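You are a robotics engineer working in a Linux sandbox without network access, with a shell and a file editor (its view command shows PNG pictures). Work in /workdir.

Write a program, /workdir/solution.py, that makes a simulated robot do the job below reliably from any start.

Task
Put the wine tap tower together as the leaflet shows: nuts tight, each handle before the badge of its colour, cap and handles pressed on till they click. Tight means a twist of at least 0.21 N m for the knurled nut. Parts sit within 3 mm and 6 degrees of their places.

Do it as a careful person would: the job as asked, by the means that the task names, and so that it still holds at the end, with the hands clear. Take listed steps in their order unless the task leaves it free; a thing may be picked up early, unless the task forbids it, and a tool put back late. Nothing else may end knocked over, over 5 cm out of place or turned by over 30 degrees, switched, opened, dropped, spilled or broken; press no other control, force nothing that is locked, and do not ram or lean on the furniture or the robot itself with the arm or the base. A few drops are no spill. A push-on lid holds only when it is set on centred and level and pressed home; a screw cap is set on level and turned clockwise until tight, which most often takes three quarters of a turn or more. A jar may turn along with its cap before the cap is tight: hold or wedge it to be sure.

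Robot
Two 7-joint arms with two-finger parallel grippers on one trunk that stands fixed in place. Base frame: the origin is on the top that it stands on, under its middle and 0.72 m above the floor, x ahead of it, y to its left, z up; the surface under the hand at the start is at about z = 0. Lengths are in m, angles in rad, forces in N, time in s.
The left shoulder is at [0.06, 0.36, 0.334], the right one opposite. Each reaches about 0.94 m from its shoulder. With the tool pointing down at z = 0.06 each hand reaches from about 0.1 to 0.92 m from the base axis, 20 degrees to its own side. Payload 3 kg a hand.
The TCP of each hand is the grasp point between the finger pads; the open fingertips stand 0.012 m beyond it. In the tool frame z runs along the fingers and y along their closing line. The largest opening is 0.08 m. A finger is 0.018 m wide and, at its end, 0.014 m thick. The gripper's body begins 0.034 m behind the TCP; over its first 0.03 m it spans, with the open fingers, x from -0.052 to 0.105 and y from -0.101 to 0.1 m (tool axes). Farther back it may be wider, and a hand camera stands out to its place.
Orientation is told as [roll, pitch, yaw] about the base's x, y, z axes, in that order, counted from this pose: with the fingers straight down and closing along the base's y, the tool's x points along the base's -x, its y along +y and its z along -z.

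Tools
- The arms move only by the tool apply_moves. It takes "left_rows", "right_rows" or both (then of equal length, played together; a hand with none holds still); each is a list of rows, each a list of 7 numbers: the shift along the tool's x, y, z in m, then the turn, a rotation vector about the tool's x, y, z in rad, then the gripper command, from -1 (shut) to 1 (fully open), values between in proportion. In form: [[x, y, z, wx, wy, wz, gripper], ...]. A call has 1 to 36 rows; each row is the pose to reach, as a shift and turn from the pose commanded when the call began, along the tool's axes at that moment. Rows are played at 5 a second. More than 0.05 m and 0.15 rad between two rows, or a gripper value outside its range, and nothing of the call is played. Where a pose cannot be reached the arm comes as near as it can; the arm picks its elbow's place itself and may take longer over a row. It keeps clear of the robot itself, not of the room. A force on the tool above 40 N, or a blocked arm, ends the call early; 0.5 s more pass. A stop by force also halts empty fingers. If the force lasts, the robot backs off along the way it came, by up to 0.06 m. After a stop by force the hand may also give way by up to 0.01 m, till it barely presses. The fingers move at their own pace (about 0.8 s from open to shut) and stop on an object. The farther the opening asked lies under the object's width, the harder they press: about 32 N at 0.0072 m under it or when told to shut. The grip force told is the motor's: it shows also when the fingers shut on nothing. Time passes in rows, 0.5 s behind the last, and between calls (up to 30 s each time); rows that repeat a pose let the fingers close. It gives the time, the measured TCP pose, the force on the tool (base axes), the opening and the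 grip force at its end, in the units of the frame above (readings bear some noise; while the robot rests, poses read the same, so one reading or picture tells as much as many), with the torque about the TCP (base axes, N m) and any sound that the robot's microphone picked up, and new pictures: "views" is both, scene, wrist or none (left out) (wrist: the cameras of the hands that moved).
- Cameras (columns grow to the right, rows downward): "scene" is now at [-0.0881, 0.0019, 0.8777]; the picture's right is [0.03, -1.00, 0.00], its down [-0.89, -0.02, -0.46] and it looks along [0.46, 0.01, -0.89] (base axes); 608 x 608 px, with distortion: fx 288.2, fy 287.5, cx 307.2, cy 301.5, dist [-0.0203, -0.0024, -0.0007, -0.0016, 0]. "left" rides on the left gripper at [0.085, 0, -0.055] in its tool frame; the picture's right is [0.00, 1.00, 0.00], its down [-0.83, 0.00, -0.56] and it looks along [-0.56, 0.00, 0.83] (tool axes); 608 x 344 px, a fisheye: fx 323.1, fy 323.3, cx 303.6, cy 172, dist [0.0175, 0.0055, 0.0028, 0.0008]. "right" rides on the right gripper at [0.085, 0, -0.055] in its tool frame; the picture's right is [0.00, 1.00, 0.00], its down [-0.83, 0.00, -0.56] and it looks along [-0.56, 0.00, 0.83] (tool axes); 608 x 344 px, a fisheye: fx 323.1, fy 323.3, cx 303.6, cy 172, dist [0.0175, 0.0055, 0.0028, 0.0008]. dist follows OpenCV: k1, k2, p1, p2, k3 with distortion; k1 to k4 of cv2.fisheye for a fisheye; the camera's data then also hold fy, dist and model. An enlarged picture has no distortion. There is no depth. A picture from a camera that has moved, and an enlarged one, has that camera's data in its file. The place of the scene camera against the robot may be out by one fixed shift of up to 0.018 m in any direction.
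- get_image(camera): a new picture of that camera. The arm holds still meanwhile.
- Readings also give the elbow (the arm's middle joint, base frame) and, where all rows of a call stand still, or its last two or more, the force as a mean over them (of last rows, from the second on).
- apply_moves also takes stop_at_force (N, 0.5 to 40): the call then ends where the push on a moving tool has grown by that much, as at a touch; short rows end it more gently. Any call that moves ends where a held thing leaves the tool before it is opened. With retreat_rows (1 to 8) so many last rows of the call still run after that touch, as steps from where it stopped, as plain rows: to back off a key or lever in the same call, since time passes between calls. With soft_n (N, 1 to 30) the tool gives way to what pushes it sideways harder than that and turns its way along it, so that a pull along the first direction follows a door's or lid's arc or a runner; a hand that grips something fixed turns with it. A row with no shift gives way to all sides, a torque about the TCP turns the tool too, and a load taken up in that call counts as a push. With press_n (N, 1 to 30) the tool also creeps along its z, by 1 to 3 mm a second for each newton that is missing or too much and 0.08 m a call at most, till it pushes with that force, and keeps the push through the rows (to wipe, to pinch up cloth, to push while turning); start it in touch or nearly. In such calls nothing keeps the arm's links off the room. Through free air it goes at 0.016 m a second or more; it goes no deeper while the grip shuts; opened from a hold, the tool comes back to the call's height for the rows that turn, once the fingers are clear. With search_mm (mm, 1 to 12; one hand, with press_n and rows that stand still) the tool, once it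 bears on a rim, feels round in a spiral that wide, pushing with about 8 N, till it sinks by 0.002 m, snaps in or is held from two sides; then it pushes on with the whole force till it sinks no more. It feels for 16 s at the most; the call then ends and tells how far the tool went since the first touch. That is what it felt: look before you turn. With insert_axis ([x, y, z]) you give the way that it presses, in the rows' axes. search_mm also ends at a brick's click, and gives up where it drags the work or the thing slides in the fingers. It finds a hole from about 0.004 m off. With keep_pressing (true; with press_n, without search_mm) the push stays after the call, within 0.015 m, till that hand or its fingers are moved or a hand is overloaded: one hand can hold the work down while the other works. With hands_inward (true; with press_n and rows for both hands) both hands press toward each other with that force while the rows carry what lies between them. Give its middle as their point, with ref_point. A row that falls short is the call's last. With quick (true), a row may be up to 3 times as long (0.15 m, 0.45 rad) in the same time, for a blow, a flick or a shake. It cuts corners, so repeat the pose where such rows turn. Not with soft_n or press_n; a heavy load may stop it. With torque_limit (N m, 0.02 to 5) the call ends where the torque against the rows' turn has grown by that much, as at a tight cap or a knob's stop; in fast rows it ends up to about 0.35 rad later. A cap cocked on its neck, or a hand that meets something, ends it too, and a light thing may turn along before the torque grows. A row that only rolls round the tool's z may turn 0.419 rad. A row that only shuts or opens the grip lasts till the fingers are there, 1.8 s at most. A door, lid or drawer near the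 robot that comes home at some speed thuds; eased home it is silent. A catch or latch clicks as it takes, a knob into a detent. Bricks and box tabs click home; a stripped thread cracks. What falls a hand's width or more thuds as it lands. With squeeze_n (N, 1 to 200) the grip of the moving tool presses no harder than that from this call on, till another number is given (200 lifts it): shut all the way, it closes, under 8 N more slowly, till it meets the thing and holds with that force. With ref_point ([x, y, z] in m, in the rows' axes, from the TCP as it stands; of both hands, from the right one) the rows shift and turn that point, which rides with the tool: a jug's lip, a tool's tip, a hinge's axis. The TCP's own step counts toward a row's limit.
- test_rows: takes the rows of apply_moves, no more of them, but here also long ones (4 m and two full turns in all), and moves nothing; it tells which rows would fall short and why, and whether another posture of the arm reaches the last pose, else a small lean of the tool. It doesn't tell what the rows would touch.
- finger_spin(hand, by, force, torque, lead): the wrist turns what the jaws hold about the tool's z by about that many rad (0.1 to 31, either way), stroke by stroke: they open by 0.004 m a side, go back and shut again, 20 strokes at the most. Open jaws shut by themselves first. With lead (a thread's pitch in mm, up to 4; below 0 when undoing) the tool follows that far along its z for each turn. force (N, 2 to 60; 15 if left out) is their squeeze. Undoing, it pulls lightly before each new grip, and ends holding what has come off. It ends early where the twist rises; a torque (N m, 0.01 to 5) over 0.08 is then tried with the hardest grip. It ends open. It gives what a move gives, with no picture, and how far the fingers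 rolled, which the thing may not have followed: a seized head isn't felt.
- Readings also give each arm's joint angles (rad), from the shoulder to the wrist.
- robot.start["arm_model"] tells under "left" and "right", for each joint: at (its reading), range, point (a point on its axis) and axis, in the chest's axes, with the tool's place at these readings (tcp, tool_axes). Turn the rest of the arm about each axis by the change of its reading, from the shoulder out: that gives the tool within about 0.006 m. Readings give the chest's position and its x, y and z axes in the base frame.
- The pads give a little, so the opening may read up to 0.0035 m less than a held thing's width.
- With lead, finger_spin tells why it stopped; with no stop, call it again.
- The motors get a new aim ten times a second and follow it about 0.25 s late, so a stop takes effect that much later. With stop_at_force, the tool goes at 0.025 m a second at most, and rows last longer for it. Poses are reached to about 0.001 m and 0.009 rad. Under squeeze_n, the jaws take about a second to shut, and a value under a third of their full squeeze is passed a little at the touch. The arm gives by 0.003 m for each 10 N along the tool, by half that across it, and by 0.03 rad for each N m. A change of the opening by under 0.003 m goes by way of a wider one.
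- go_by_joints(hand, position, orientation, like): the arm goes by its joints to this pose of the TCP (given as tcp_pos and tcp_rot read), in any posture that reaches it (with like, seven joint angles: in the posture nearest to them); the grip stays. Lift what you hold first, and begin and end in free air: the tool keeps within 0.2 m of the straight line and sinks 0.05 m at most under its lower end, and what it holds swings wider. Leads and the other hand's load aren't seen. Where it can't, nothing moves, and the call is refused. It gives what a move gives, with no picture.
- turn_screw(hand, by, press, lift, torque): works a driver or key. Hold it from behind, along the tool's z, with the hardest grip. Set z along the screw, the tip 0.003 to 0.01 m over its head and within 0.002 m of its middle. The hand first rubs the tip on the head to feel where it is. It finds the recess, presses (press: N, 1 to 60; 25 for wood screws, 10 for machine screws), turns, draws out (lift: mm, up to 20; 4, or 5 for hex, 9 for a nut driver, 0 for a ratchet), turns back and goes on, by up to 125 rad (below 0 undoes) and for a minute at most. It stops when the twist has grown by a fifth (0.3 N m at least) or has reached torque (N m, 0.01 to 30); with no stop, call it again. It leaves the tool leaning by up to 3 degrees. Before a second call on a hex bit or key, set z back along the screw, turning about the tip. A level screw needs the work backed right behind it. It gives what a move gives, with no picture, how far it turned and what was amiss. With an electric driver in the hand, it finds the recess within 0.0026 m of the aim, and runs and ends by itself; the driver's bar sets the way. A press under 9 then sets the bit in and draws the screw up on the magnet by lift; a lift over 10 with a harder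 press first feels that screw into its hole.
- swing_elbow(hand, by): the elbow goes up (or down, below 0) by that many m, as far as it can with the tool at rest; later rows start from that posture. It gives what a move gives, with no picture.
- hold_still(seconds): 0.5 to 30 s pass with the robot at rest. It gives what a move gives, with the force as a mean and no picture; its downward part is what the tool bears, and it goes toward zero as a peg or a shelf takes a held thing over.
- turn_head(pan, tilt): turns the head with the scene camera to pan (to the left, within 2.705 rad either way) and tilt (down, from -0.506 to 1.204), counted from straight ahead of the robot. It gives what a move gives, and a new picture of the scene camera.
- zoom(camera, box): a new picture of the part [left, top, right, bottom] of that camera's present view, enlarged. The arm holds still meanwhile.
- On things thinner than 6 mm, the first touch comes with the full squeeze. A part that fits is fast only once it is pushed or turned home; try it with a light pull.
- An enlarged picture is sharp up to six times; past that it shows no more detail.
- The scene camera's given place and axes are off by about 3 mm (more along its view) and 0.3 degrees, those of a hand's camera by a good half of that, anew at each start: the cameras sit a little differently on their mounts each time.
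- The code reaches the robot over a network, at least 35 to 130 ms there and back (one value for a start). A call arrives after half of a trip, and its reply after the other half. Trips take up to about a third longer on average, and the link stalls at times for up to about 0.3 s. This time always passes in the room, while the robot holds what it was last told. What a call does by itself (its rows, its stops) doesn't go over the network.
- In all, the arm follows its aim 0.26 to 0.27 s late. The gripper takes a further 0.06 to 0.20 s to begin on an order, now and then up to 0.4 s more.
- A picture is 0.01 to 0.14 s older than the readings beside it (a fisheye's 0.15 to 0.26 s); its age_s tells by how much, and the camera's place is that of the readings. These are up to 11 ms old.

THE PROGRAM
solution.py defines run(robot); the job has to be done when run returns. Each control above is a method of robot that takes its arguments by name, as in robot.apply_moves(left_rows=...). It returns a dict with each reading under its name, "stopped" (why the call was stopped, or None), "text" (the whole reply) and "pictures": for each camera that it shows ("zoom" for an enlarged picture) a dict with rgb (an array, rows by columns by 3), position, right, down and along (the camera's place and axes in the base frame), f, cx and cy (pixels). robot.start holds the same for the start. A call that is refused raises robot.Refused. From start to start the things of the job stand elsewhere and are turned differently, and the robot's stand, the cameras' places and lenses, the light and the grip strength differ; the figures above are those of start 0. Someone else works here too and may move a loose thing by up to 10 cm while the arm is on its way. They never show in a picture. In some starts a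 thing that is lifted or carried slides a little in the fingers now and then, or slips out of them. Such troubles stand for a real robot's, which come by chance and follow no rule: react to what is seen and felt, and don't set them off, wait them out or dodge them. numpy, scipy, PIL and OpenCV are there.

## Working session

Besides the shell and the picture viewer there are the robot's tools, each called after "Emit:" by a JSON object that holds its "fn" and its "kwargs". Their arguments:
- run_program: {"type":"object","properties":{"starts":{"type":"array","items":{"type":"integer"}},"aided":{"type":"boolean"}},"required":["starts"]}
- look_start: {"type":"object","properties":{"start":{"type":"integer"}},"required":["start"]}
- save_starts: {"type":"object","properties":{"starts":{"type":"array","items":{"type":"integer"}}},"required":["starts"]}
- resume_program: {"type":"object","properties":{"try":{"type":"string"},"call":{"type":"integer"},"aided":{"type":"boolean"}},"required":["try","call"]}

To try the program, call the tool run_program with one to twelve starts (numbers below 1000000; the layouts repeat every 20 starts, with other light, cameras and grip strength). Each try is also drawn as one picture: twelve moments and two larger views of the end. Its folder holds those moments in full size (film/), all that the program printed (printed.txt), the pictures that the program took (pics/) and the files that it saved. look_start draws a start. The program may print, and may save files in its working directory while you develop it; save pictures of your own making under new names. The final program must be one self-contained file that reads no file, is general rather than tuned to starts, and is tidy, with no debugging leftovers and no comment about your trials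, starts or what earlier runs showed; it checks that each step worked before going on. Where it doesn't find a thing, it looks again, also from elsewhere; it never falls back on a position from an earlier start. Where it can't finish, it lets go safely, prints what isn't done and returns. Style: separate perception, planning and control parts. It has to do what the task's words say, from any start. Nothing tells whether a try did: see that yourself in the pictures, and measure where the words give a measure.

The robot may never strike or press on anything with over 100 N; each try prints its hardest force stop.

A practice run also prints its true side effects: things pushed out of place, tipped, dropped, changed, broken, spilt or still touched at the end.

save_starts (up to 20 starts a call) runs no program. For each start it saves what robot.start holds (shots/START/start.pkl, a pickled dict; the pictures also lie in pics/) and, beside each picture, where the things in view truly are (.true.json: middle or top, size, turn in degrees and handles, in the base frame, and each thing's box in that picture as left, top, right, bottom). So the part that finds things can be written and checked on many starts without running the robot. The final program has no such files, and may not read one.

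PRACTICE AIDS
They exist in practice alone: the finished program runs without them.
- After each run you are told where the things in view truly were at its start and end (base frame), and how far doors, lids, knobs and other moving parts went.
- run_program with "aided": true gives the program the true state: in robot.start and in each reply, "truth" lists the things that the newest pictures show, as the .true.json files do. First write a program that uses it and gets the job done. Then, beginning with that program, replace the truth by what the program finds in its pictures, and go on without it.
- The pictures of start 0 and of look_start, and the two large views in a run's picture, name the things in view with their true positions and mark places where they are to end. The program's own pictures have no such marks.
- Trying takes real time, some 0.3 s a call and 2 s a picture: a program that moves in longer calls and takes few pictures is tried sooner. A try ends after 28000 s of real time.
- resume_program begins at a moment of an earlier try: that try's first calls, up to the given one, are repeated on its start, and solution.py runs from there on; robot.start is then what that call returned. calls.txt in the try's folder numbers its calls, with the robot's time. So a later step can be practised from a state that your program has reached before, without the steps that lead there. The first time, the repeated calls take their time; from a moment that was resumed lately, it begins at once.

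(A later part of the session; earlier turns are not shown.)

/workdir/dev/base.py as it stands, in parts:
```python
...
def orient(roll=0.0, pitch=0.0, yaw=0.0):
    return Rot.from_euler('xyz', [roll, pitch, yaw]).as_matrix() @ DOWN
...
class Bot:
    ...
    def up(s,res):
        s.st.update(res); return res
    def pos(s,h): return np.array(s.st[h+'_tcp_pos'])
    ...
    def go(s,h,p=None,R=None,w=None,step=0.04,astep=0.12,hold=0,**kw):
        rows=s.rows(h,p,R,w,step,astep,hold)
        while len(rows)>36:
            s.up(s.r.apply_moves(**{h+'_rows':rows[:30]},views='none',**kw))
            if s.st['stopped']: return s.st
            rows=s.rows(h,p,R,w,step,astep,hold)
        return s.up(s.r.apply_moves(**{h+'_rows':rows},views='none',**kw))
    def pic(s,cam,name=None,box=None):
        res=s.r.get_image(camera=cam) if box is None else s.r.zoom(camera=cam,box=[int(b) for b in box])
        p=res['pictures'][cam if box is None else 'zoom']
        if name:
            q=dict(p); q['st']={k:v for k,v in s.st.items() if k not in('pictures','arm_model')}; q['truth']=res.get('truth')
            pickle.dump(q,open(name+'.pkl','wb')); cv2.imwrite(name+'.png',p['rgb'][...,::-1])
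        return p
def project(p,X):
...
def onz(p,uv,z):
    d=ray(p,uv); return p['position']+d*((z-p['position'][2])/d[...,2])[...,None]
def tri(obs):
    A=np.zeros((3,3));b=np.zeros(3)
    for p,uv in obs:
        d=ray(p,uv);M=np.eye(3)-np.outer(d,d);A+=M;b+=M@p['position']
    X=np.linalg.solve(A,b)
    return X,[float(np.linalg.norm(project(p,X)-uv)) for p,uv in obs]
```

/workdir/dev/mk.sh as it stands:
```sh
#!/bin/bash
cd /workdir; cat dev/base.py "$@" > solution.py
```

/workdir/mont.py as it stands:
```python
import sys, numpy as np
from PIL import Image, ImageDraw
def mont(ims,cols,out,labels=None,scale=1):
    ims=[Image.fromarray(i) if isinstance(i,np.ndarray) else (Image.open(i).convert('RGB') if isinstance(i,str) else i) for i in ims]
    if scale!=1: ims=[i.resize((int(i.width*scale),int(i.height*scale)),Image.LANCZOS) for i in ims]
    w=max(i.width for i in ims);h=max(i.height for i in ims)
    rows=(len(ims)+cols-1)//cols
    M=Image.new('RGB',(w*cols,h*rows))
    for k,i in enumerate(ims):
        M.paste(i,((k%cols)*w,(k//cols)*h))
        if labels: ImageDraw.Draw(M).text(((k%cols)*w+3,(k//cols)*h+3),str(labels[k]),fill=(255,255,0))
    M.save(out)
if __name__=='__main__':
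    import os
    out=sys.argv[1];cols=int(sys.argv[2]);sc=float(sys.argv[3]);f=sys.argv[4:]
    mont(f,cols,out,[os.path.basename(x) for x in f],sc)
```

Emit:
{"fn": "run_program", "kwargs": {"starts": [5], "aided": true}}

```text
start 5: the program ran to its end; ended at 16 s after 16 calls; force stops 0; side effects: none; picture: runs/006_start5/film.png
truly, at the start (base frame, m): brass lever middle [0.344, 0.448, 0.038], turned -90.0 degrees; nylon washer middle [0.307, 0.436, 0.012], turned -120.0 degrees; brass lever middle [0.344, 0.396, 0.038], turned -90.0 degrees; nylon washer middle [0.307, 0.337, 0.012], turned -97.0 degrees; brass lever middle [0.344, 0.344, 0.038], turned -90.0 degrees; nylon washer middle [0.266, 0.329, 0.016], turned -87.0 degrees; brass lever middle [0.344, 0.292, 0.038], turned -90.0 degrees; nylon washer middle [0.264, 0.292, 0.02], turned -90.0 degrees; knurled nut middle [0.257, -0.196, 0.019], turned -89.0 degrees; green handle middle [0.324, -0.296, 0.048], turned -90.0 degrees; knurled nut middle [0.244, -0.244, 0.019], turned -90.0 degrees; yellow handle middle [0.324, -0.192, 0.048], turned -90.0 degrees; knurled nut middle [0.249, -0.297, 0.019], turned -94.0 degrees; pink handle middle [0.324, -0.348, 0.048], turned -90.0 degrees; knurled nut middle [0.257, -0.358, 0.019], turned -84.0 degrees; red handle middle [0.324, -0.244, 0.048], turned -90.0 degrees
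truly, at the end (base frame, m): brass lever middle [0.344, 0.448, 0.038], turned -90.0 degrees; nylon washer middle [0.307, 0.436, 0.012], turned -120.0 degrees; brass lever middle [0.344, 0.396, 0.038], turned -90.0 degrees; nylon washer middle [0.307, 0.337, 0.012], turned -97.0 degrees; brass lever middle [0.344, 0.344, 0.038], turned -90.0 degrees; nylon washer middle [0.266, 0.329, 0.016], turned -87.0 degrees; brass lever middle [0.344, 0.292, 0.038], turned -90.0 degrees; nylon washer middle [0.264, 0.292, 0.02], turned -90.0 degrees; knurled nut middle [0.257, -0.196, 0.019], turned -89.0 degrees; green handle middle [0.324, -0.296, 0.048], turned -90.0 degrees; knurled nut middle [0.244, -0.244, 0.019], turned -90.0 degrees; yellow handle middle [0.324, -0.192, 0.048], turned -90.0 degrees; knurled nut middle [0.249, -0.297, 0.019], turned -94.0 degrees; pink handle middle [0.324, -0.348, 0.048], turned -90.0 degrees; knurled nut middle [0.257, -0.358, 0.019], turned -84.0 degrees; red handle middle [0.324, -0.244, 0.048], turned -90.0 degrees
 [0.3487, 0.1515, 0.3802] [0.002, -0.004, 0.002] [0.269, -0.67, 0.302, 2.543, 0.192, 1.25, 0.449] [-0.0771, 0.3703, 0.633] None []
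TEST [[0.37, 0.32, 0.3], [0.37, 0.32, 0.12], [0.344, 0.344, 0.1], [0.344, 0.344, 0.06], [0.3, 0.344, 0.09], [0.264, 0.344, 0.06], [0.264, 0.344, 0.02]] left hand would fall short: row 5, 6, 7 (row 5: joint 4 at its end (1 is at the shoulder); short by 0.012 m and 0.0 rad; no clear posture reaches the last pose from here; it does with the tool turned by [-0.192, 0.192, 0.0] rad about the base axes)
TEST [[0.24, 0.12, 0.35], [0.22, 0.12, 0.1], [0.25, 0.3, 0.08], [0.264, 0.344, 0.06], [0.264, 0.344, 0.02]] left hand would fall short: row 3, 4, 5 (row 3: joint 4 at its end (1 is at the shoulder); short by 0.133 m and 0.0 rad; no clear posture reaches the last pose from here; it does with the tool turned by [-0.192, 0.192, 0.0] rad about the base axes)
[0.38, 0.25, 0.33] [0.3802, 0.2487, 0.3275] [-0.005, 0.005, -0.002] [0.176, -0.667, 0.143, 2.697, 0.105, 1.112, 0.241] [-0.0729, 0.3725, 0.6334] None []
[0.38, 0.33, 0.3] [0.3803, 0.3309, 0.302] [0.002, -0.002, -0.004] [0.079, -0.702, 0.014, 2.794, 0.009, 1.047, 0.08] [-0.0798, 0.3723, 0.6289] None []
[0.38, 0.33, 0.2] [0.3781, 0.3293, 0.1984] [0.005, 0.005, 0.005] [0.077, -0.482, 0.026, 2.943, 0.012, 0.686, 0.096] [-0.0144, 0.3615, 0.6506] None []
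[0.36, 0.34, 0.14] [0.3632, 0.34, 0.141] [-0.005, -0.002, -0.003] [0.066, -0.326, 0.0, 3.026, 0.01, 0.438, 0.054] [0.0364, 0.3613, 0.6586] None []
[0.344, 0.344, 0.11] [0.3441, 0.3435, 0.1097] [0.002, -0.002, 0.005] [-0.716, -0.349, 1.04, 3.032, 0.817, 0.414, -0.469] [0.0554, 0.2617, 0.644] None []
[0.344, 0.448, 0.11] [0.3414, 0.4474, 0.11] [-0.002, 0.0, -0.005] [-1.051, -0.295, 0.97, 3.012, 0.703, 0.384, -0.773] [0.0962, 0.2851, 0.6493] None []
[0.344, 0.344, 0.1] [0.3468, 0.3447, 0.101] [0.005, -0.002, -0.004] [-0.831, -0.309, 1.159, 3.016, 0.852, 0.374, -0.51] [0.0722, 0.2611, 0.6453] None []
[0.31, 0.344, 0.1] [0.3183, 0.3453, 0.099] [-0.002, -0.002, 0.009] [-0.951, -0.869, 1.515, 3.032, 1.426, 0.88, -0.803] [-0.0125, 0.1199, 0.5387] None []
[0.28, 0.344, 0.09] [0.3171, 0.345, 0.099] [-0.002, 0.002, 0.007] [-0.955, -0.935, 1.536, 3.032, 1.454, 0.946, -0.812] [-0.0205, 0.1058, 0.5252] None []
[0.264, 0.344, 0.06] [0.3171, 0.345, 0.099] [-0.002, 0.004, 0.007] [-0.955, -0.935, 1.536, 3.03, 1.454, 0.946, -0.812] [-0.018, 0.1051, 0.5239] None []
```

```bash
cd /workdir; grep -h -o '"name": "nylon washer", "centre": [^}]*' shots/*/pics/000_scene.true.json | grep -v '"tilt": 0'; cat >> dev/base.py <<'EOF'
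def q(b,h,tag=''):
    st=b.st
    print(tag,f"t={st['clock']}",st[h+'_tcp_pos'],st[h+'_tcp_rot'],'F',st[h+'_contact_force'],'T',st[h+'_wrist_torque'],'w',st[h+'_width'],st[h+'_grasp_force'],'q',st[h+'_joint angles'],st['stopped'],[l for l in st['text'].split('\n') if not l.startswith(('left_','right_','chest','head','clock','left joints','right joints'))])
def test(b,h,pts,R=None):
    p0,R0=b.pos(h),b.R(h)
    rows=[[*map(float,R0.T@(np.array(p)-p0)),*map(float,Rot.from_matrix(R0.T@(R0 if R is None else R)).as_rotvec()),1.0] for p in pts]
    print('TEST',pts,b.r.test_rows(**{h+'_rows':rows})['text'])
def zoomat(b,cam,X,half,name):
    p=b.pic(cam); u,v=project(p,X)
    H,W=p['rgb'].shape[:2]
    u=np.clip(u,half,W-half); v=np.clip(v,half,H-half)
    return b.pic(cam,name,[u-half,v-half,u+half,v+half])
EOF
cat > dev/e4.py <<'EOF'
def run(robot):
    b=Bot(robot)
    b.go('right',[0.55,-0.35,0.45],orient())
    b.go('left',[0.35,0.15,0.38],orient())
    T=np.array([0.334,0.18,0.27])
    b.go('left',T,orient()); q(b,'left')
    b.up(robot.hold_still(seconds=1)); q(b,'left','hold')
    b.up(robot.hold_still(seconds=3)); q(b,'left','hold')
    for i in range(6):
        b.go('left',T,orient()); print('fix',np.round((b.pos('left')-T)*1e3,1),b.st['left_tcp_rot'])
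    p0=b.pos('left')
    for ax in range(3):
        for s in [1,1,1,1,1,1,-1,-1,-1,-1,-1,-1]:
            row=[0,0,0,0,0,0,1]; row[ax]=s*0.0004
            b.up(robot.apply_moves(left_rows=[row],views='none')); print(ax,s,np.round((b.pos('left')-p0)*1e3,1),b.st['left_tcp_rot'])
    tap=np.array([0.334,0.18,0.204])
    k=0
    for yaw,pitch,dz in [(0,0,0.06),(0,0.5,0.06),(1.2,0.0,0.08),(1.2,0.4,0.12),(-1.2,0,0.08),(-2.2,0,0.10),(0,0,0.14)]:
        R=orient(0,0,yaw)@Rot.from_rotvec([0,pitch,0]).as_matrix()
        b.go('left',tap-R[:,2]*dz,R); q(b,'left')
        b.pic('left',f'w{k}')
        zoomat(b,'left',tap,50,f'c{k}'); k+=1
EOF
dev/mk.sh dev/e4.py
```

```text
"name": "nylon washer", "centre": [0.279, 0.393, 0.016], "size": [0.02, 0.019, 0.008], "yaw": -99.0, "tilt": 29, "foot_top_z": [0.008, 0.024], "box": [196, 310, 203, 316]
"name": "nylon washer", "centre": [0.278, 0.296, 0.016], "size": [0.02, 0.019, 0.008], "yaw": -74.0, "tilt": 31, "foot_top_z": [0.008, 0.025]
"name": "nylon washer", "centre": [0.277, 0.402, 0.016], "size": [0.02, 0.019, 0.008], "yaw": -59.0, "tilt": 30, "foot_top_z": [0.008, 0.025], "box": [195, 333, 202, 338]
"name": "nylon washer", "centre": [0.266, 0.329, 0.016], "size": [0.02, 0.019, 0.008], "yaw": -87.0, "tilt": 28, "foot_top_z": [0.008, 0.025], "box": [229, 312, 236, 318]
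```

Emit:
{"fn": "run_program", "kwargs": {"starts": [5], "aided": true}}

```text
start 5: the program ran to its end; ended at 69 s after 75 calls; force stops 0; side effects: none; picture: runs/007_start5/film.png
truly, at the start (base frame, m): brass lever middle [0.344, 0.448, 0.038], turned -90.0 degrees; nylon washer middle [0.307, 0.436, 0.012], turned -120.0 degrees; brass lever middle [0.344, 0.396, 0.038], turned -90.0 degrees; nylon washer middle [0.307, 0.337, 0.012], turned -97.0 degrees; brass lever middle [0.344, 0.344, 0.038], turned -90.0 degrees; nylon washer middle [0.266, 0.329, 0.016], turned -87.0 degrees; brass lever middle [0.344, 0.292, 0.038], turned -90.0 degrees; nylon washer middle [0.264, 0.292, 0.02], turned -90.0 degrees; knurled nut middle [0.257, -0.196, 0.019], turned -89.0 degrees; green handle middle [0.324, -0.296, 0.048], turned -90.0 degrees; knurled nut middle [0.244, -0.244, 0.019], turned -90.0 degrees; yellow handle middle [0.324, -0.192, 0.048], turned -90.0 degrees; knurled nut middle [0.249, -0.297, 0.019], turned -94.0 degrees; pink handle middle [0.324, -0.348, 0.048], turned -90.0 degrees; knurled nut middle [0.257, -0.358, 0.019], turned -84.0 degrees; red handle middle [0.324, -0.244, 0.048], turned -90.0 degrees
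truly, at the end (base frame, m): brass lever middle [0.344, 0.448, 0.038], turned -90.0 degrees; nylon washer middle [0.307, 0.436, 0.012], turned -120.0 degrees; brass lever middle [0.344, 0.396, 0.038], turned -90.0 degrees; nylon washer middle [0.307, 0.337, 0.012], turned -97.0 degrees; brass lever middle [0.344, 0.344, 0.038], turned -90.0 degrees; nylon washer middle [0.266, 0.329, 0.016], turned -87.0 degrees; brass lever middle [0.344, 0.292, 0.038], turned -90.0 degrees; nylon washer middle [0.264, 0.292, 0.02], turned -90.0 degrees; knurled nut middle [0.257, -0.196, 0.019], turned -89.0 degrees; green handle middle [0.324, -0.296, 0.048], turned -90.0 degrees; knurled nut middle [0.244, -0.244, 0.019], turned -90.0 degrees; yellow handle middle [0.324, -0.192, 0.048], turned -90.0 degrees; knurled nut middle [0.249, -0.297, 0.019], turned -94.0 degrees; pink handle middle [0.324, -0.348, 0.048], turned -90.0 degrees; knurled nut middle [0.257, -0.358, 0.019], turned -84.0 degrees; red handle middle [0.324, -0.244, 0.048], turned -90.0 degrees
0 1 [-1.3  1.1  0.1] [0.0, -0.006, 0.0]
0 1 [-2.1  0.7  0. ] [0.0, -0.006, 0.0]
0 1 [-2.1  0.1  1. ] [0.0, -0.006, 0.0]
0 -1 [-2.1  0.2  1. ] [0.0, -0.006, 0.0]
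0 -1 [-1.3  1.1  0.8] [0.0, -0.006, 0.0]
0 -1 [-1.4  1.1  0.8] [0.0, -0.006, 0.0]
0 -1 [-1.4  1.1  0.8] [0.0, -0.006, 0.0]
0 -1 [-0.2  0.   0.7] [0.002, -0.006, 0.0]
0 -1 [-0.3  0.   0.8] [0.0, -0.006, 0.0]
1 1 [-0.3  0.   0.8] [0.0, -0.006, 0.0]
1 1 [ 0.   1.2 -0.1] [0.0, -0.006, 0.0]
1 1 [-0.1  1.2  0. ] [0.0, -0.006, 0.0]
1 1 [-0.1  2.2  0.3] [0.0, -0.006, 0.0]
1 1 [0.2 2.7 0.5] [0.0, -0.006, 0.0]
1 1 [0.1 2.9 1.6] [0.0, -0.006, 0.0]
1 -1 [0.1 2.8 1.5] [0.0, -0.006, 0.0]
1 -1 [0.5 1.8 1.3] [0.0, -0.006, -0.002]
1 -1 [0.5 1.  1.4] [0.002, -0.006, 0.0]
1 -1 [0.6 1.1 1.5] [0.0, -0.006, 0.0]
1 -1 [0.6 1.1 1.5] [0.0, -0.006, 0.0]
1 -1 [ 0.6 -0.2  1.1] [0.0, -0.006, 0.0]
2 1 [ 0.5 -0.4  0.2] [0.0, -0.006, 0.0]
2 1 [ 0.5 -0.4  0.2] [0.0, -0.006, 0.0]
2 1 [ 0.5 -0.3  0.2] [0.0, -0.006, 0.0]
2 1 [ 0.4  0.1 -0.3] [0.0, -0.006, 0.0]
2 1 [ 0.7  0.1 -1.3] [0.0, -0.006, 0.0]
2 1 [ 0.7  0.1 -1.3] [0.0, -0.006, 0.0]
2 -1 [ 0.7  0.1 -1.3] [0.0, -0.006, 0.0]
2 -1 [ 0.5  0.3 -0.3] [0.0, -0.006, 0.0]
2 -1 [ 0.6  0.2 -0.3] [0.0, -0.006, 0.0]
2 -1 [ 0.6  0.3 -0.3] [0.0, -0.006, 0.0]
2 -1 [ 0.6  0.2 -0.3] [0.0, -0.006, 0.0]
2 -1 [0.5 0.3 0.6] [0.0, -0.006, 0.0]
 t=46.5 [0.3343, 0.1803, 0.2647] [-0.002, 0.002, 0.0] F [0.4, 0.3, -0.1] T [0.01, 0.02, 0.02] w 0.08 0.1 q [0.284, -0.641, 0.312, 2.834, 0.232, 0.939, 0.398] None []
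 t=49.0 [0.3623, 0.1795, 0.2571] [0.0, 0.496, -0.003] F [-0.3, -0.2, 0.1] T [-0.01, 0.0, -0.01] w 0.08 0.0 q [0.225, -0.22, 0.204, 2.477, 0.241, 1.349, 0.3] None []
 t=52.5 [0.334, 0.1799, 0.2827] [0.005, -0.002, 1.206] F [0.7, -0.6, 0.2] T [-0.03, -0.03, -0.01] w 0.08 0.1 q [0.098, -0.716, 0.487, 2.794, 0.365, 1.038, 1.491] None []
 t=54.9 [0.3504, 0.2242, 0.3155] [-0.009, 0.401, 1.19] F [0.4, 0.4, -0.2] T [-0.04, 0.03, -0.01] w 0.08 0.1 q [0.096, -0.696, 0.126, 2.759, 0.515, 1.196, 1.159] None []
 t=60.4 [0.3348, 0.1789, 0.2838] [-0.007, 0.007, -1.206] F [0.6, -0.5, 0.2] T [0.01, 0.03, -0.02] w 0.08 0.1 q [0.562, -0.637, 0.021, 2.8, 0.016, 0.99, -0.637] None []
 t=63.3 [0.3329, 0.1813, 0.3039] [0.003, 0.002, -2.196] F [0.0, -0.1, -0.7] T [-0.01, 0.02, -0.01] w 0.08 0.1 q [0.761, -0.696, -0.176, 2.779, -0.133, 1.052, -1.506] None []
 t=68.4 [0.3351, 0.1793, 0.3434] [-0.002, 0.002, 0.006] F [0.1, -0.2, 0.7] T [0.0, 0.0, -0.02] w 0.08 0.1 q [0.276, -0.738, 0.271, 2.686, 0.199, 1.183, 0.408] None []
```

```bash
cd /workdir; head -12 runs/007_start5/printed.txt; python3 mont.py /tmp/m.png 4 0.6 runs/007_start5/c[0-6].png
```

```text
 t=4.9 [0.3334, 0.1773, 0.2681] [0.0, 0.001, 0.0] F [0.5, 0.4, 0.1] T [0.02, -0.01, 0.01] w 0.08 0.0 q [0.286, -0.646, 0.318, 2.827, 0.234, 0.949, 0.405] None []
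hold t=6.5 [0.3335, 0.1777, 0.2689] [0.0, 0.003, 0.0] F [0.2, -0.1, -0.5] T [0.01, 0.01, 0.0] w 0.08 0.0 q [0.286, -0.646, 0.316, 2.824, 0.234, 0.955, 0.403] None []
hold t=10.1 [0.3335, 0.1777, 0.2689] [0.0, 0.003, 0.0] F [1.1, -0.1, 0.2] T [-0.01, 0.0, -0.01] w 0.08 0.0 q [0.286, -0.646, 0.316, 2.824, 0.234, 0.955, 0.403] None []
fix [0.8 0.5 0.1] [0.0, 0.003, 0.0]
fix [-0.4  0.1  0.3] [0.0, 0.003, 0.0]
fix [ 0.6 -0.6  0.3] [0.0, -0.005, 0.0]
fix [0.5 0.6 0.1] [0.0, 0.003, 0.0]
fix [-0.4 -0.7  0.1] [0.0, 0.003, 0.0]
fix [-0.4  0.2 -0.1] [0.0, -0.006, -0.002]
0 1 [-0.1  0.  -0.1] [0.0, -0.006, 0.0]
0 1 [-0.1  0.  -0.1] [0.0, -0.006, 0.0]
0 1 [-1.2  0.1  0. ] [0.0, -0.006, 0.0]
```

View /tmp/m.png

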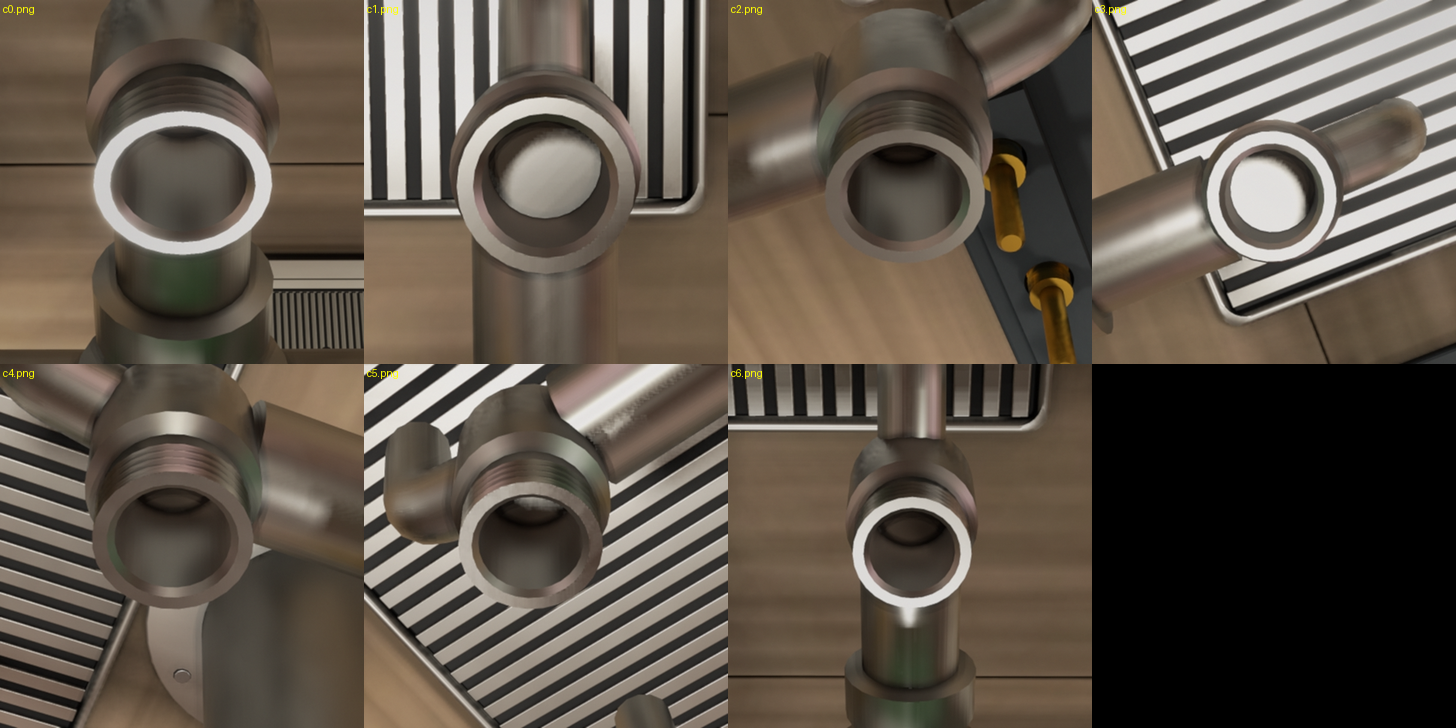

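```bash
cd /workdir; cat > dev/ring.py <<'EOF'
from scipy.optimize import least_squares
from scipy import ndimage as ndi
def sample(p,X):
    uv=project(p,X).astype(np.float32)
    return cv2.remap(p['rgb'].astype(np.float32),uv[...,0],uv[...,1],cv2.INTER_LINEAR,borderMode=cv2.BORDER_REPLICATE)
def rectify(p,c,half,res):
    g=np.arange(-half,half+res/2,res)
    X=np.asarray(c)+np.stack([*np.meshgrid(g,g,indexing='ij'),np.zeros((len(g),)*2)],-1)
    return sample(p,X),g
def ring_search(p,c,radii,reach,res=0.0002,scales=(0.96,0.98,1,1.02,1.04)):
    R=max(radii)*1.06
    im,g=rectify(p,c,R+reach,res)
    im=cv2.GaussianBlur(np.log(im+12),(0,0),1.0)
    gx=np.gradient(im,axis=0);gy=np.gradient(im,axis=1)
    xx,yy,xy=(gx*gx).sum(-1),(gy*gy).sum(-1),(gx*gy).sum(-1)
    n=xx+yy+0.03**2
    A,B=((xx-yy)/n).astype(np.float32),(2*xy/n).astype(np.float32)
    k=np.arange(-int(R/res),int(R/res)+1)*res
    U,V=np.meshgrid(k,k,indexing='ij');r=np.hypot(U,V);a=np.arctan2(V,U)
    best=(-1,)
    for s in scales:
        w=sum(np.exp(-0.5*((r-s*q)/res)**2)/q for q in radii);w/=w.sum()
        S=cv2.filter2D(A,-1,(w*np.cos(2*a)).astype(np.float32))+cv2.filter2D(B,-1,(w*np.sin(2*a)).astype(np.float32))
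        m=np.abs(g)<=reach; S=S[np.ix_(m,m)]
        i,j=np.unravel_index(S.argmax(),S.shape)
        if S[i,j]>best[0]: best=(S[i,j],np.asarray(c)+[g[m][i],g[m][j],0],s)
    return best
def edges(p,c,r,band=0.0005,n=90):
    a=np.linspace(0,2*np.pi,n,endpoint=False);u=np.stack([np.cos(a),np.sin(a),0*a],-1)
    d=np.linspace(-band*1.5,band*1.5,31)
    im=sample(p,c+u[:,None]*(r+d)[None,:,None])
    im=(im/255)**1.0
    G=np.linalg.norm(ndi.gaussian_filter1d(im,1.5,axis=1,order=1),axis=-1)
    k=G[:,5:-5].argmax(1)+5; i=np.arange(n)
    y0,y1,y2=G[i,k-1],G[i,k],G[i,k+1]
    off=np.clip(0.5*(y0-y2)/(y0-2*y1+y2-1e-12),-1,1)
    ok=(y1>=y0)&(y1>=y2)&(y1>0.003)
    return project(p,c+u*(r+d[k]+off*(d[1]-d[0]))[:,None])[ok]
EOF
cat > /tmp/t.py <<'EOF'
import sys; sys.path.insert(0,'dev')
exec(open('dev/base.py').read()); exec(open('dev/ring.py').read())
np.set_printoptions(precision=2,suppress=True,linewidth=200)
L=lambda n:pickle.load(open(f'runs/007_start5/{n}.pkl','rb'))
P=[L(f'c{k}') for k in range(7)]
radii=(0.011,0.009);E=[]
for p in P:
    s,c,sc=ring_search(p,[0.334,0.18,0.204],radii,0.008);print(s,c*1e3,sc)
    E.append([edges(p,c,r*sc) for r in radii])
    R=orient(*p['st']['left_tcp_rot']); print('   cam in tool',R.T@(p['position']-p['st']['left_tcp_pos'])*1e3,R.T@p['along']*1e3,R.T@p['right']*1e3)
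def adj(p,x):
    Rc=np.column_stack([p['right'],p['down'],p['along']]);q=dict(p)
    q['position']=p['position']+Rc@x[:3];Rc=Rc@Rot.from_rotvec(x[3:6]).as_matrix()
    q['right'],q['down'],q['along']=Rc.T;return q
def res(x,prior=True):
    out=[]
    for p,e in zip(P,E):
        q=adj(p,x[5:])
        for k in range(2): out.append((np.linalg.norm(onz(q,e[k],x[2])[:,:2]-x[:2],axis=1)-x[3+k])/1e-4)
    return np.concatenate(out+[x[5:8]/0.002,x[8:]/0.003])
s=least_squares(res,np.r_[0.334,0.18,0.204,0.011,0.009,np.zeros(6)],loss='soft_l1',x_scale=1e-3)
print(s.x*1e3,np.median(abs(s.fun))*0.1)
print(np.sqrt(np.diag(np.linalg.inv(s.jac.T@s.jac)))*1e3)
for p,e in zip(P,E):
    q=adj(p,s.x[5:])
    f=lambda c:np.concatenate([(np.linalg.norm(onz(q,e[k],s.x[2])[:,:2]-c[:2],axis=1)-c[2+k])/1e-4 for k in range(2)])
    print(least_squares(f,np.r_[s.x[:2],s.x[3:5]],loss='soft_l1',x_scale=1e-3).x*1e3)
EOF
python3 /tmp/t.py
```

```text
0.95928514 [334.74 179.94 204.  ] 1
   cam in tool [ 85.31  -0.41 -55.03] [-561.86   -0.85  827.18] [  -2.4 1000.    -0.6]
0.8358938 [334.14 179.74 204.  ] 1
   cam in tool [ 85.39  -0.65 -54.64] [-563.24   -0.99  826.33] [  -2.36 1000.01   -0.48]
0.79634726 [335.54 181.74 204.  ] 1
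   cam in tool [ 85.15   0.15 -55.27] [-560.41   -2.4   828.12] [  -6.16 1000.01   -1.19]
0.9632796 [335.34 181.14 204.  ] 1
   cam in tool [ 85.63  -0.44 -54.82] [-563.32    1.07  826.28] [   0.06 1000.02   -1.26]
0.72465384 [332.34 180.34 204.  ] 1
   cam in tool [ 85.11  -0.79 -55.  ] [-562.92    0.91  826.49] [   2.14 1000.01    0.52]
0.78194493 [332.14 181.94 204.  ] 1
   cam in tool [ 84.73   0.01 -55.13] [-563.38    1.66  826.18] [  2.03 999.97  -0.6 ]
0.9452466 [334.34 179.94 204.  ] 1
   cam in tool [ 85.41  -0.2  -55.33] [-563.54   -2.02  826.08] [  -4.   1000.     -0.31]
[333.8  181.52 204.78  10.99   8.93   1.78  -0.41   0.34  -0.98  -0.92   1.69] 0.03869935515989423
[0.01 0.01 0.02 0.02 0.01 0.28 0.11 0.21 0.69 1.85 2.66]
[333.81 181.55  10.99   8.91]
[333.84 181.47  10.95   8.94]
[333.75 181.58  10.96   8.94]
[333.8  181.49  11.01   8.94]
[333.57 181.72  10.95   8.9 ]
[333.84 181.49  11.     8.96]
[333.84 181.51  11.01   8.94]
```

```bash
cd /workdir; cat > dev/e5.py <<'EOF'
def tilt(yaw,pitch): return orient(0,0,yaw)@Rot.from_rotvec([0,pitch,0]).as_matrix()
def run(robot):
    b=Bot(robot)
    b.go('right',[0.48,-0.25,0.38],orient())
    b.go('right',[0.42,-0.24,0.17],orient()); q(b,'right')
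    r=robot.get_image(camera='right'); print(r.keys(), r['text'])
    zoomat(b,'right',[0.39,-0.24,0.03],110,'cap1')
    b.go('right',[0.42,-0.24,0.15],tilt(0,0.5)); q(b,'right')
    zoomat(b,'right',[0.39,-0.24,0.03],110,'cap2')
    b.go('right',[0.42,-0.27,0.07],tilt(0,0.0)) if 0 else None
    b.go('right',[0.30,-0.27,0.14],tilt(0,0.45)); q(b,'right')
    b.pic('right','rt')
    zoomat(b,'right',[0.244,-0.244,0.03],50,'nut1')
    zoomat(b,'right',[0.324,-0.244,0.05],80,'han1')
    b.go('right',[0.42,-0.24,0.2],tilt(0,0.3)); q(b,'right')
    b.go('right',[0.5,-0.3,0.4],tilt(0,0.0)); q(b,'right')
    b.go('left',[0.37,0.33,0.36],tilt(0,0.3)); q(b,'left')
    b.go('left',[0.30,0.35,0.12],tilt(0,0.5)); q(b,'left')
    b.pic('left','lt')
    zoomat(b,'left',[0.344,0.344,0.04],60,'lev1')
    zoomat(b,'left',[0.266,0.329,0.016],60,'wash1')
    zoomat(b,'left',[0.307,0.337,0.016],50,'wash2')
    zoomat(b,'left',[0.264,0.396,0.016],50,'peg')
    b.go('left',[0.27,0.36,0.07],tilt(0,0.5)); q(b,'left')
    b.pic('left','lt2')
    b.pic('scene','sc')
EOF
dev/mk.sh dev/e5.py
```

```text
(no output)
```

Emit:
{"fn": "run_program", "kwargs": {"starts": [5], "aided": true}}

```text
start 5: the program ran to its end; ended at 19 s after 30 calls; force stops 0; side effects: none; picture: runs/008_start5/film.png
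truly, at the start (base frame, m): brass lever middle [0.344, 0.448, 0.038], turned -90.0 degrees; nylon washer middle [0.307, 0.436, 0.012], turned -120.0 degrees; brass lever middle [0.344, 0.396, 0.038], turned -90.0 degrees; nylon washer middle [0.307, 0.337, 0.012], turned -97.0 degrees; brass lever middle [0.344, 0.344, 0.038], turned -90.0 degrees; nylon washer middle [0.266, 0.329, 0.016], turned -87.0 degrees; brass lever middle [0.344, 0.292, 0.038], turned -90.0 degrees; nylon washer middle [0.264, 0.292, 0.02], turned -90.0 degrees; knurled nut middle [0.257, -0.196, 0.019], turned -89.0 degrees; green handle middle [0.324, -0.296, 0.048], turned -90.0 degrees; knurled nut middle [0.244, -0.244, 0.019], turned -90.0 degrees; yellow handle middle [0.324, -0.192, 0.048], turned -90.0 degrees; knurled nut middle [0.249, -0.297, 0.019], turned -94.0 degrees; pink handle middle [0.324, -0.348, 0.048], turned -90.0 degrees; knurled nut middle [0.257, -0.358, 0.019], turned -84.0 degrees; red handle middle [0.324, -0.244, 0.048], turned -90.0 degrees
truly, at the end (base frame, m): brass lever middle [0.344, 0.448, 0.038], turned -90.0 degrees; nylon washer middle [0.307, 0.436, 0.012], turned -120.0 degrees; brass lever middle [0.344, 0.396, 0.038], turned -90.0 degrees; nylon washer middle [0.307, 0.337, 0.012], turned -97.0 degrees; brass lever middle [0.344, 0.344, 0.038], turned -90.0 degrees; nylon washer middle [0.266, 0.329, 0.016], turned -87.0 degrees; brass lever middle [0.344, 0.292, 0.038], turned -90.0 degrees; nylon washer middle [0.264, 0.292, 0.02], turned -90.0 degrees; knurled nut middle [0.257, -0.196, 0.019], turned -89.0 degrees; green handle middle [0.324, -0.296, 0.048], turned -90.0 degrees; knurled nut middle [0.244, -0.244, 0.019], turned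 -90.0 degrees; yellow handle middle [0.324, -0.192, 0.048], turned -90.0 degrees; knurled nut middle [0.249, -0.297, 0.019], turned -94.0 degrees; pink handle middle [0.324, -0.348, 0.048], turned -90.0 degrees; knurled nut middle [0.257, -0.358, 0.019], turned -84.0 degrees; red handle middle [0.324, -0.244, 0.048], turned -90.0 degrees
 t=3.0 [0.4194, -0.2392, 0.1695] [0.0, 0.0, 0.0] F [0.6, -0.4, 0.5] T [-0.01, -0.02, 0.03] w 0.0802 0.0 q [0.188, -0.197, 0.147, 2.784, 0.054, 0.553, 0.286] None []
dict_keys(['stopped', 'text', 'taken', 'truth', 'pictures']) taken
 t=5.3 [0.4203, -0.2415, 0.1505] [0.002, 0.499, 0.005] F [0.4, 1.0, -0.7] T [-0.02, -0.02, 0.0] w 0.0802 0.1 q [0.166, 0.087, 0.098, 2.447, 0.131, 1.096, 0.173] None []
 t=7.3 [0.3003, -0.2687, 0.1402] [0.0, 0.451, -0.005] F [0.2, 0.7, 0.1] T [-0.04, -0.01, 0.0] w 0.0802 0.0 q [0.188, -0.239, 0.113, 2.875, 0.19, 0.948, 0.15] None []
 t=9.8 [0.4168, -0.2394, 0.1984] [-0.002, 0.297, 0.002] F [-0.3, -0.5, -0.1] T [-0.01, -0.04, 0.02] w 0.0802 0.1 q [0.169, -0.141, 0.124, 2.571, 0.119, 1.002, 0.209] None []
 t=11.7 [0.5027, -0.3005, 0.399] [-0.002, 0.007, -0.003] F [0.2, -0.3, 0.3] T [-0.01, 0.02, -0.01] w 0.0802 0.1 q [0.089, -0.344, 0.04, 2.262, 0.014, 1.232, 0.126] None []
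 t=13.4 [0.3699, 0.3325, 0.3599] [-0.004, 0.295, -0.005] F [-0.3, -1.2, -0.6] T [-0.01, -0.01, 0.0] w 0.08 0.0 q [0.056, -0.571, 0.014, 2.51, 0.03, 1.497, 0.058] None []
 t=15.4 [0.2986, 0.3481, 0.1209] [0.009, 0.506, 0.003] F [-0.2, -0.4, -0.3] T [0.01, 0.0, 0.01] w 0.08 0.0 q [0.04, -0.171, 0.002, 2.883, 0.017, 0.935, 0.03] None []
 t=18.4 [0.2712, 0.3604, 0.0689] [-0.002, 0.503, 0.009] F [0.0, -0.2, -0.7] T [-0.04, -0.02, -0.01] w 0.08 0.1 q [0.017, -0.024, -0.021, 2.96, 0.005, 0.709, 0.0] None []
```

```bash
cd /workdir; cd runs/008_start5; python3 ../../mont.py /tmp/m.png 4 0.75 cap1.png cap2.png nut1.png han1.png lev1.png wash1.png wash2.png peg.png rt.png lt.png lt2.png sc.png
```

```text
(no output)
```

View /tmp/m.png

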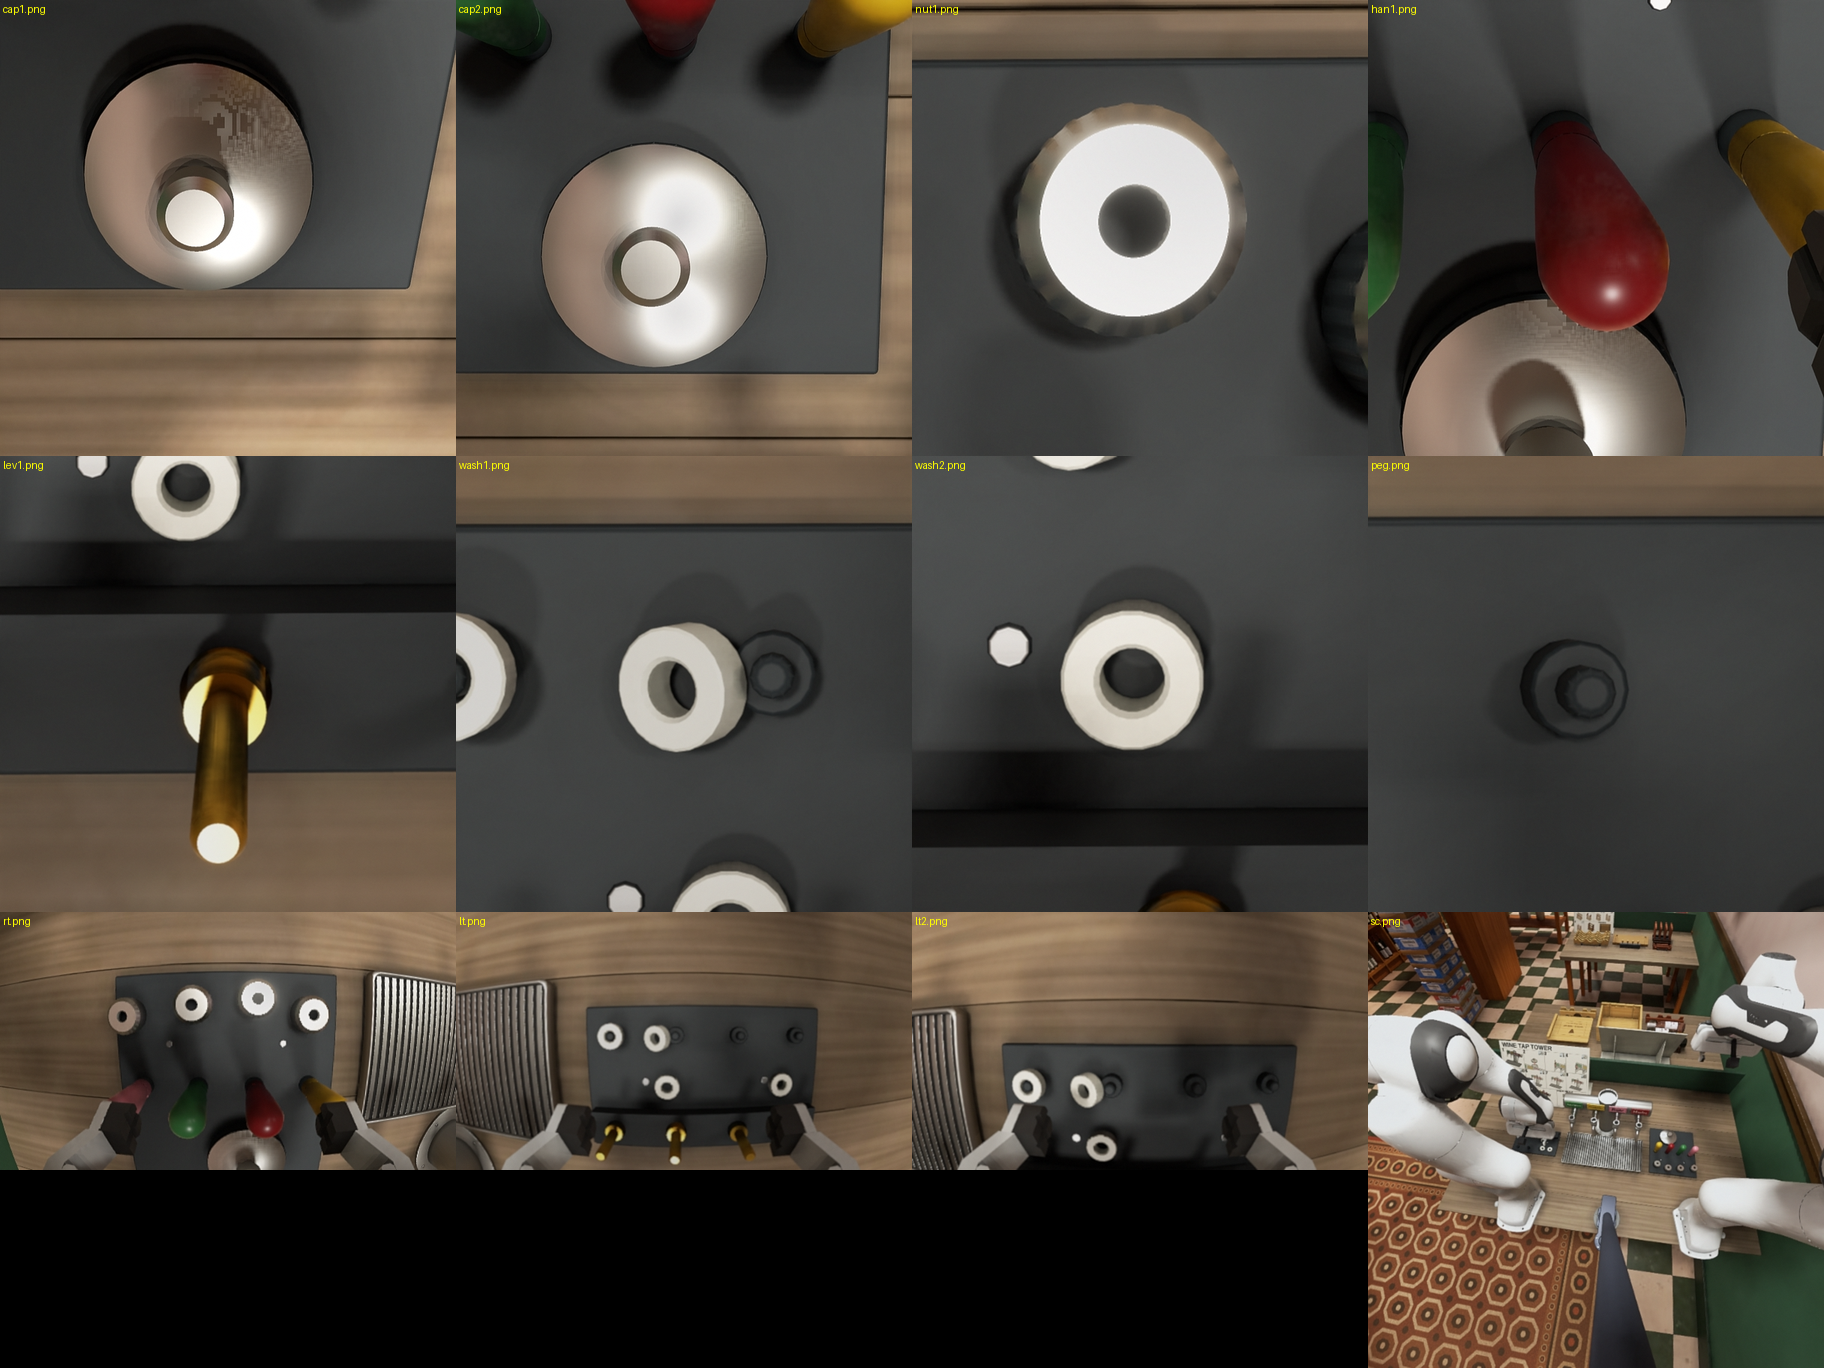

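```bash
cd /workdir; cat > /tmp/t.py <<'EOF'
import sys; sys.path.insert(0,'dev')
exec(open('dev/base.py').read()); exec(open('dev/ring.py').read())
np.set_printoptions(precision=2,suppress=True,linewidth=200)
L=lambda n:pickle.load(open(f'runs/008_start5/{n}.pkl','rb'))
def px(x,y): return np.array([(x%456)/0.75,(y%456)/0.75])
c1,c2=L('cap1'),L('cap2')
X,e=tri([(c1,px(195,218)),(c2,px(651,269.5))]);print('knob top',X*1e3,e)
def dia(p,a,b,z): return np.linalg.norm(onz(p,px(*a),z)-onz(p,px(*b),z))*1e3
print('knob top dia',dia(c2,(621,269),(681,269),X[2]),'knob',dia(c2,(613,266),(690,266),X[2]-0.003))
X2,e=tri([(c1,px(198.5,176)),(c2,px(654,255))]);print('rim',X2*1e3,e,dia(c2,(542,255),(767,255),X2[2]))
n=L('nut1');print('nut',dia(n,(1040,220),(1229,220),0.03),dia(n,(1098,220),(1170,220),0.03),dia(n,(1018,220),(1247,220),0.027),onz(n,px(1134.5,220),0.03)*1e3)
l=L('lev1');print('lever tip',dia(l,(197,843),(239,843),0.067),dia(l,(190,835),(247,835),0.064),onz(l,px(218,843),0.067)*1e3)
for z in(0.028,0.03,0.032): print('collar',z,onz(l,px(225,710),z)*1e3,dia(l,(183,710),(266,710),z))
w=L('wash2');print('washer',dia(w,(1061,679),(1203,679),0.016),dia(w,(1064,679),(1200,679),0.016),dia(w,(1096,679),(1168,679),0.016),dia(w,(1100,679),(1164,679),0.015),onz(w,px(1132,679),0.016)*1e3)
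for z in(0.02,0.022,0.024,0.026):print('rack',z,onz(l,px(100,614),z)*1e3,onz(l,px(100,773),z)*1e3)
print(onz(l,px(100,586),0.008)*1e3)
g=L('peg');print('peg',dia(g,(1520,690),(1628,690),0.016),dia(g,(1556,690),(1615,690),0.02))
h=L('han1');print('handle',dia(h,(1541,268),(1669,268),0.075),onz(h,px(1605,268),0.075)*1e3)
EOF
python3 /tmp/t.py
```

```text
knob top [ 401.56 -250.73   44.05] [0.051357871296874316, 0.12098707696567804]
knob top dia 19.130286473518645 knob 24.915924496770515
rim [ 403.48 -251.83   -6.97] [0.21934966175224668, 0.18823327049414704] 90.29254513540363
nut 26.34598195882728 10.036573743095273 32.409079393802415 [ 241.36 -244.     30.  ]
lever tip 6.038542130988318 8.36013648298209 [344.69 342.44  67.  ]
collar 0.028 [344.89 342.45  28.  ] 14.987996255782086
collar 0.03 [343.85 342.51  30.  ] 14.82383419383486
collar 0.032 [342.82 342.56  32.  ] 14.659672131887634
washer 20.309996315586314 19.45182722981839 10.298025219852994 9.200839180751192 [307.07 334.93  16.  ]
rack 0.02 [330.18 318.98  20.  ] [361.35 318.48  20.  ]
rack 0.022 [329.34 319.28  22.  ] [360.19 318.79  22.  ]
rack 0.024 [328.5  319.58  24.  ] [359.03 319.09  24.  ]
rack 0.026 [327.67 319.88  26.  ] [357.86 319.4   26.  ]
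[329.46 317.27   8.  ]
peg 15.466252154189624 8.276490378350985
handle 25.816858604044498 [ 326.65 -242.67   75.  ]
```

```bash
cd /workdir; cat > /tmp/t.py <<'EOF'
import sys; sys.path.insert(0,'dev')
exec(open('dev/base.py').read()); exec(open('dev/ring.py').read())
np.set_printoptions(precision=2,suppress=True,linewidth=200)
def adj(p,x):
    Rc=np.column_stack([p['right'],p['down'],p['along']]);q=dict(p)
    q['position']=p['position']+Rc@x[:3];Rc=Rc@Rot.from_rotvec(x[3:6]).as_matrix()
    q['right'],q['down'],q['along']=Rc.T;return q
cal=np.array([1.78,-0.41,0.34,-0.98,-0.92,1.69])*1e-3
L=lambda n:adj(pickle.load(open(f'runs/{n}.pkl','rb')),cal)
P=[L('005_start5/t4'),L('003_start5/a1'),L('003_start5/a2')]
for z in(0.228,0.231,0.234):
  for p in P:
    s,c,sc=ring_search(p,[0.434,0.05,z],(0.038,0.035),0.008,0.0004,np.arange(0.94,1.07,0.01));print(z,s,c*1e3,sc)
for p in P[1:]:
  for k in range(4):
    s,c,sc=ring_search(p,[0.334,0.182-0.088*k,0.205],(0.011,0.009),0.006,0.0004);print(s,c*1e3,sc)
l=L('008_start5/lev1');print(onz(l,np.array([218,843-456])/0.75,0.067))
EOF
python3 /tmp/t.py
```

```text
0.228 0.93652993 [436.92  49.32 228.  ] 1.03
0.228 0.80371594 [434.12  48.12 228.  ] 1.0
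0.228 0.8313031 [432.92  48.52 228.  ] 0.99
0.231 0.9398428 [434.92  49.32 231.  ] 1.01
0.231 0.8066912 [431.72  49.32 231.  ] 0.98
0.231 0.8312983 [430.12  48.52 231.  ] 0.98
0.234 0.9348549 [432.92  49.32 234.  ] 0.98
0.234 0.80829823 [430.12  50.52 234.  ] 0.97
0.234 0.83044195 [426.92  48.52 234.  ] 0.96
0.80508614 [333.14 180.34 205.  ] 1
0.7824848 [332.74  92.74 205.  ] 0.96
0.73477566 [332.74   4.34 205.  ] 0.96
0.72268677 [332.34 -86.46 205.  ] 1
0.64348626 [331.94 179.94 205.  ] 0.96
0.8738134 [332.34  92.34 205.  ] 1
0.89043987 [332.34   4.74 205.  ] 0.98
0.59395796 [331.94 -83.66 205.  ] 0.96
[0.34 0.34 0.07]
```

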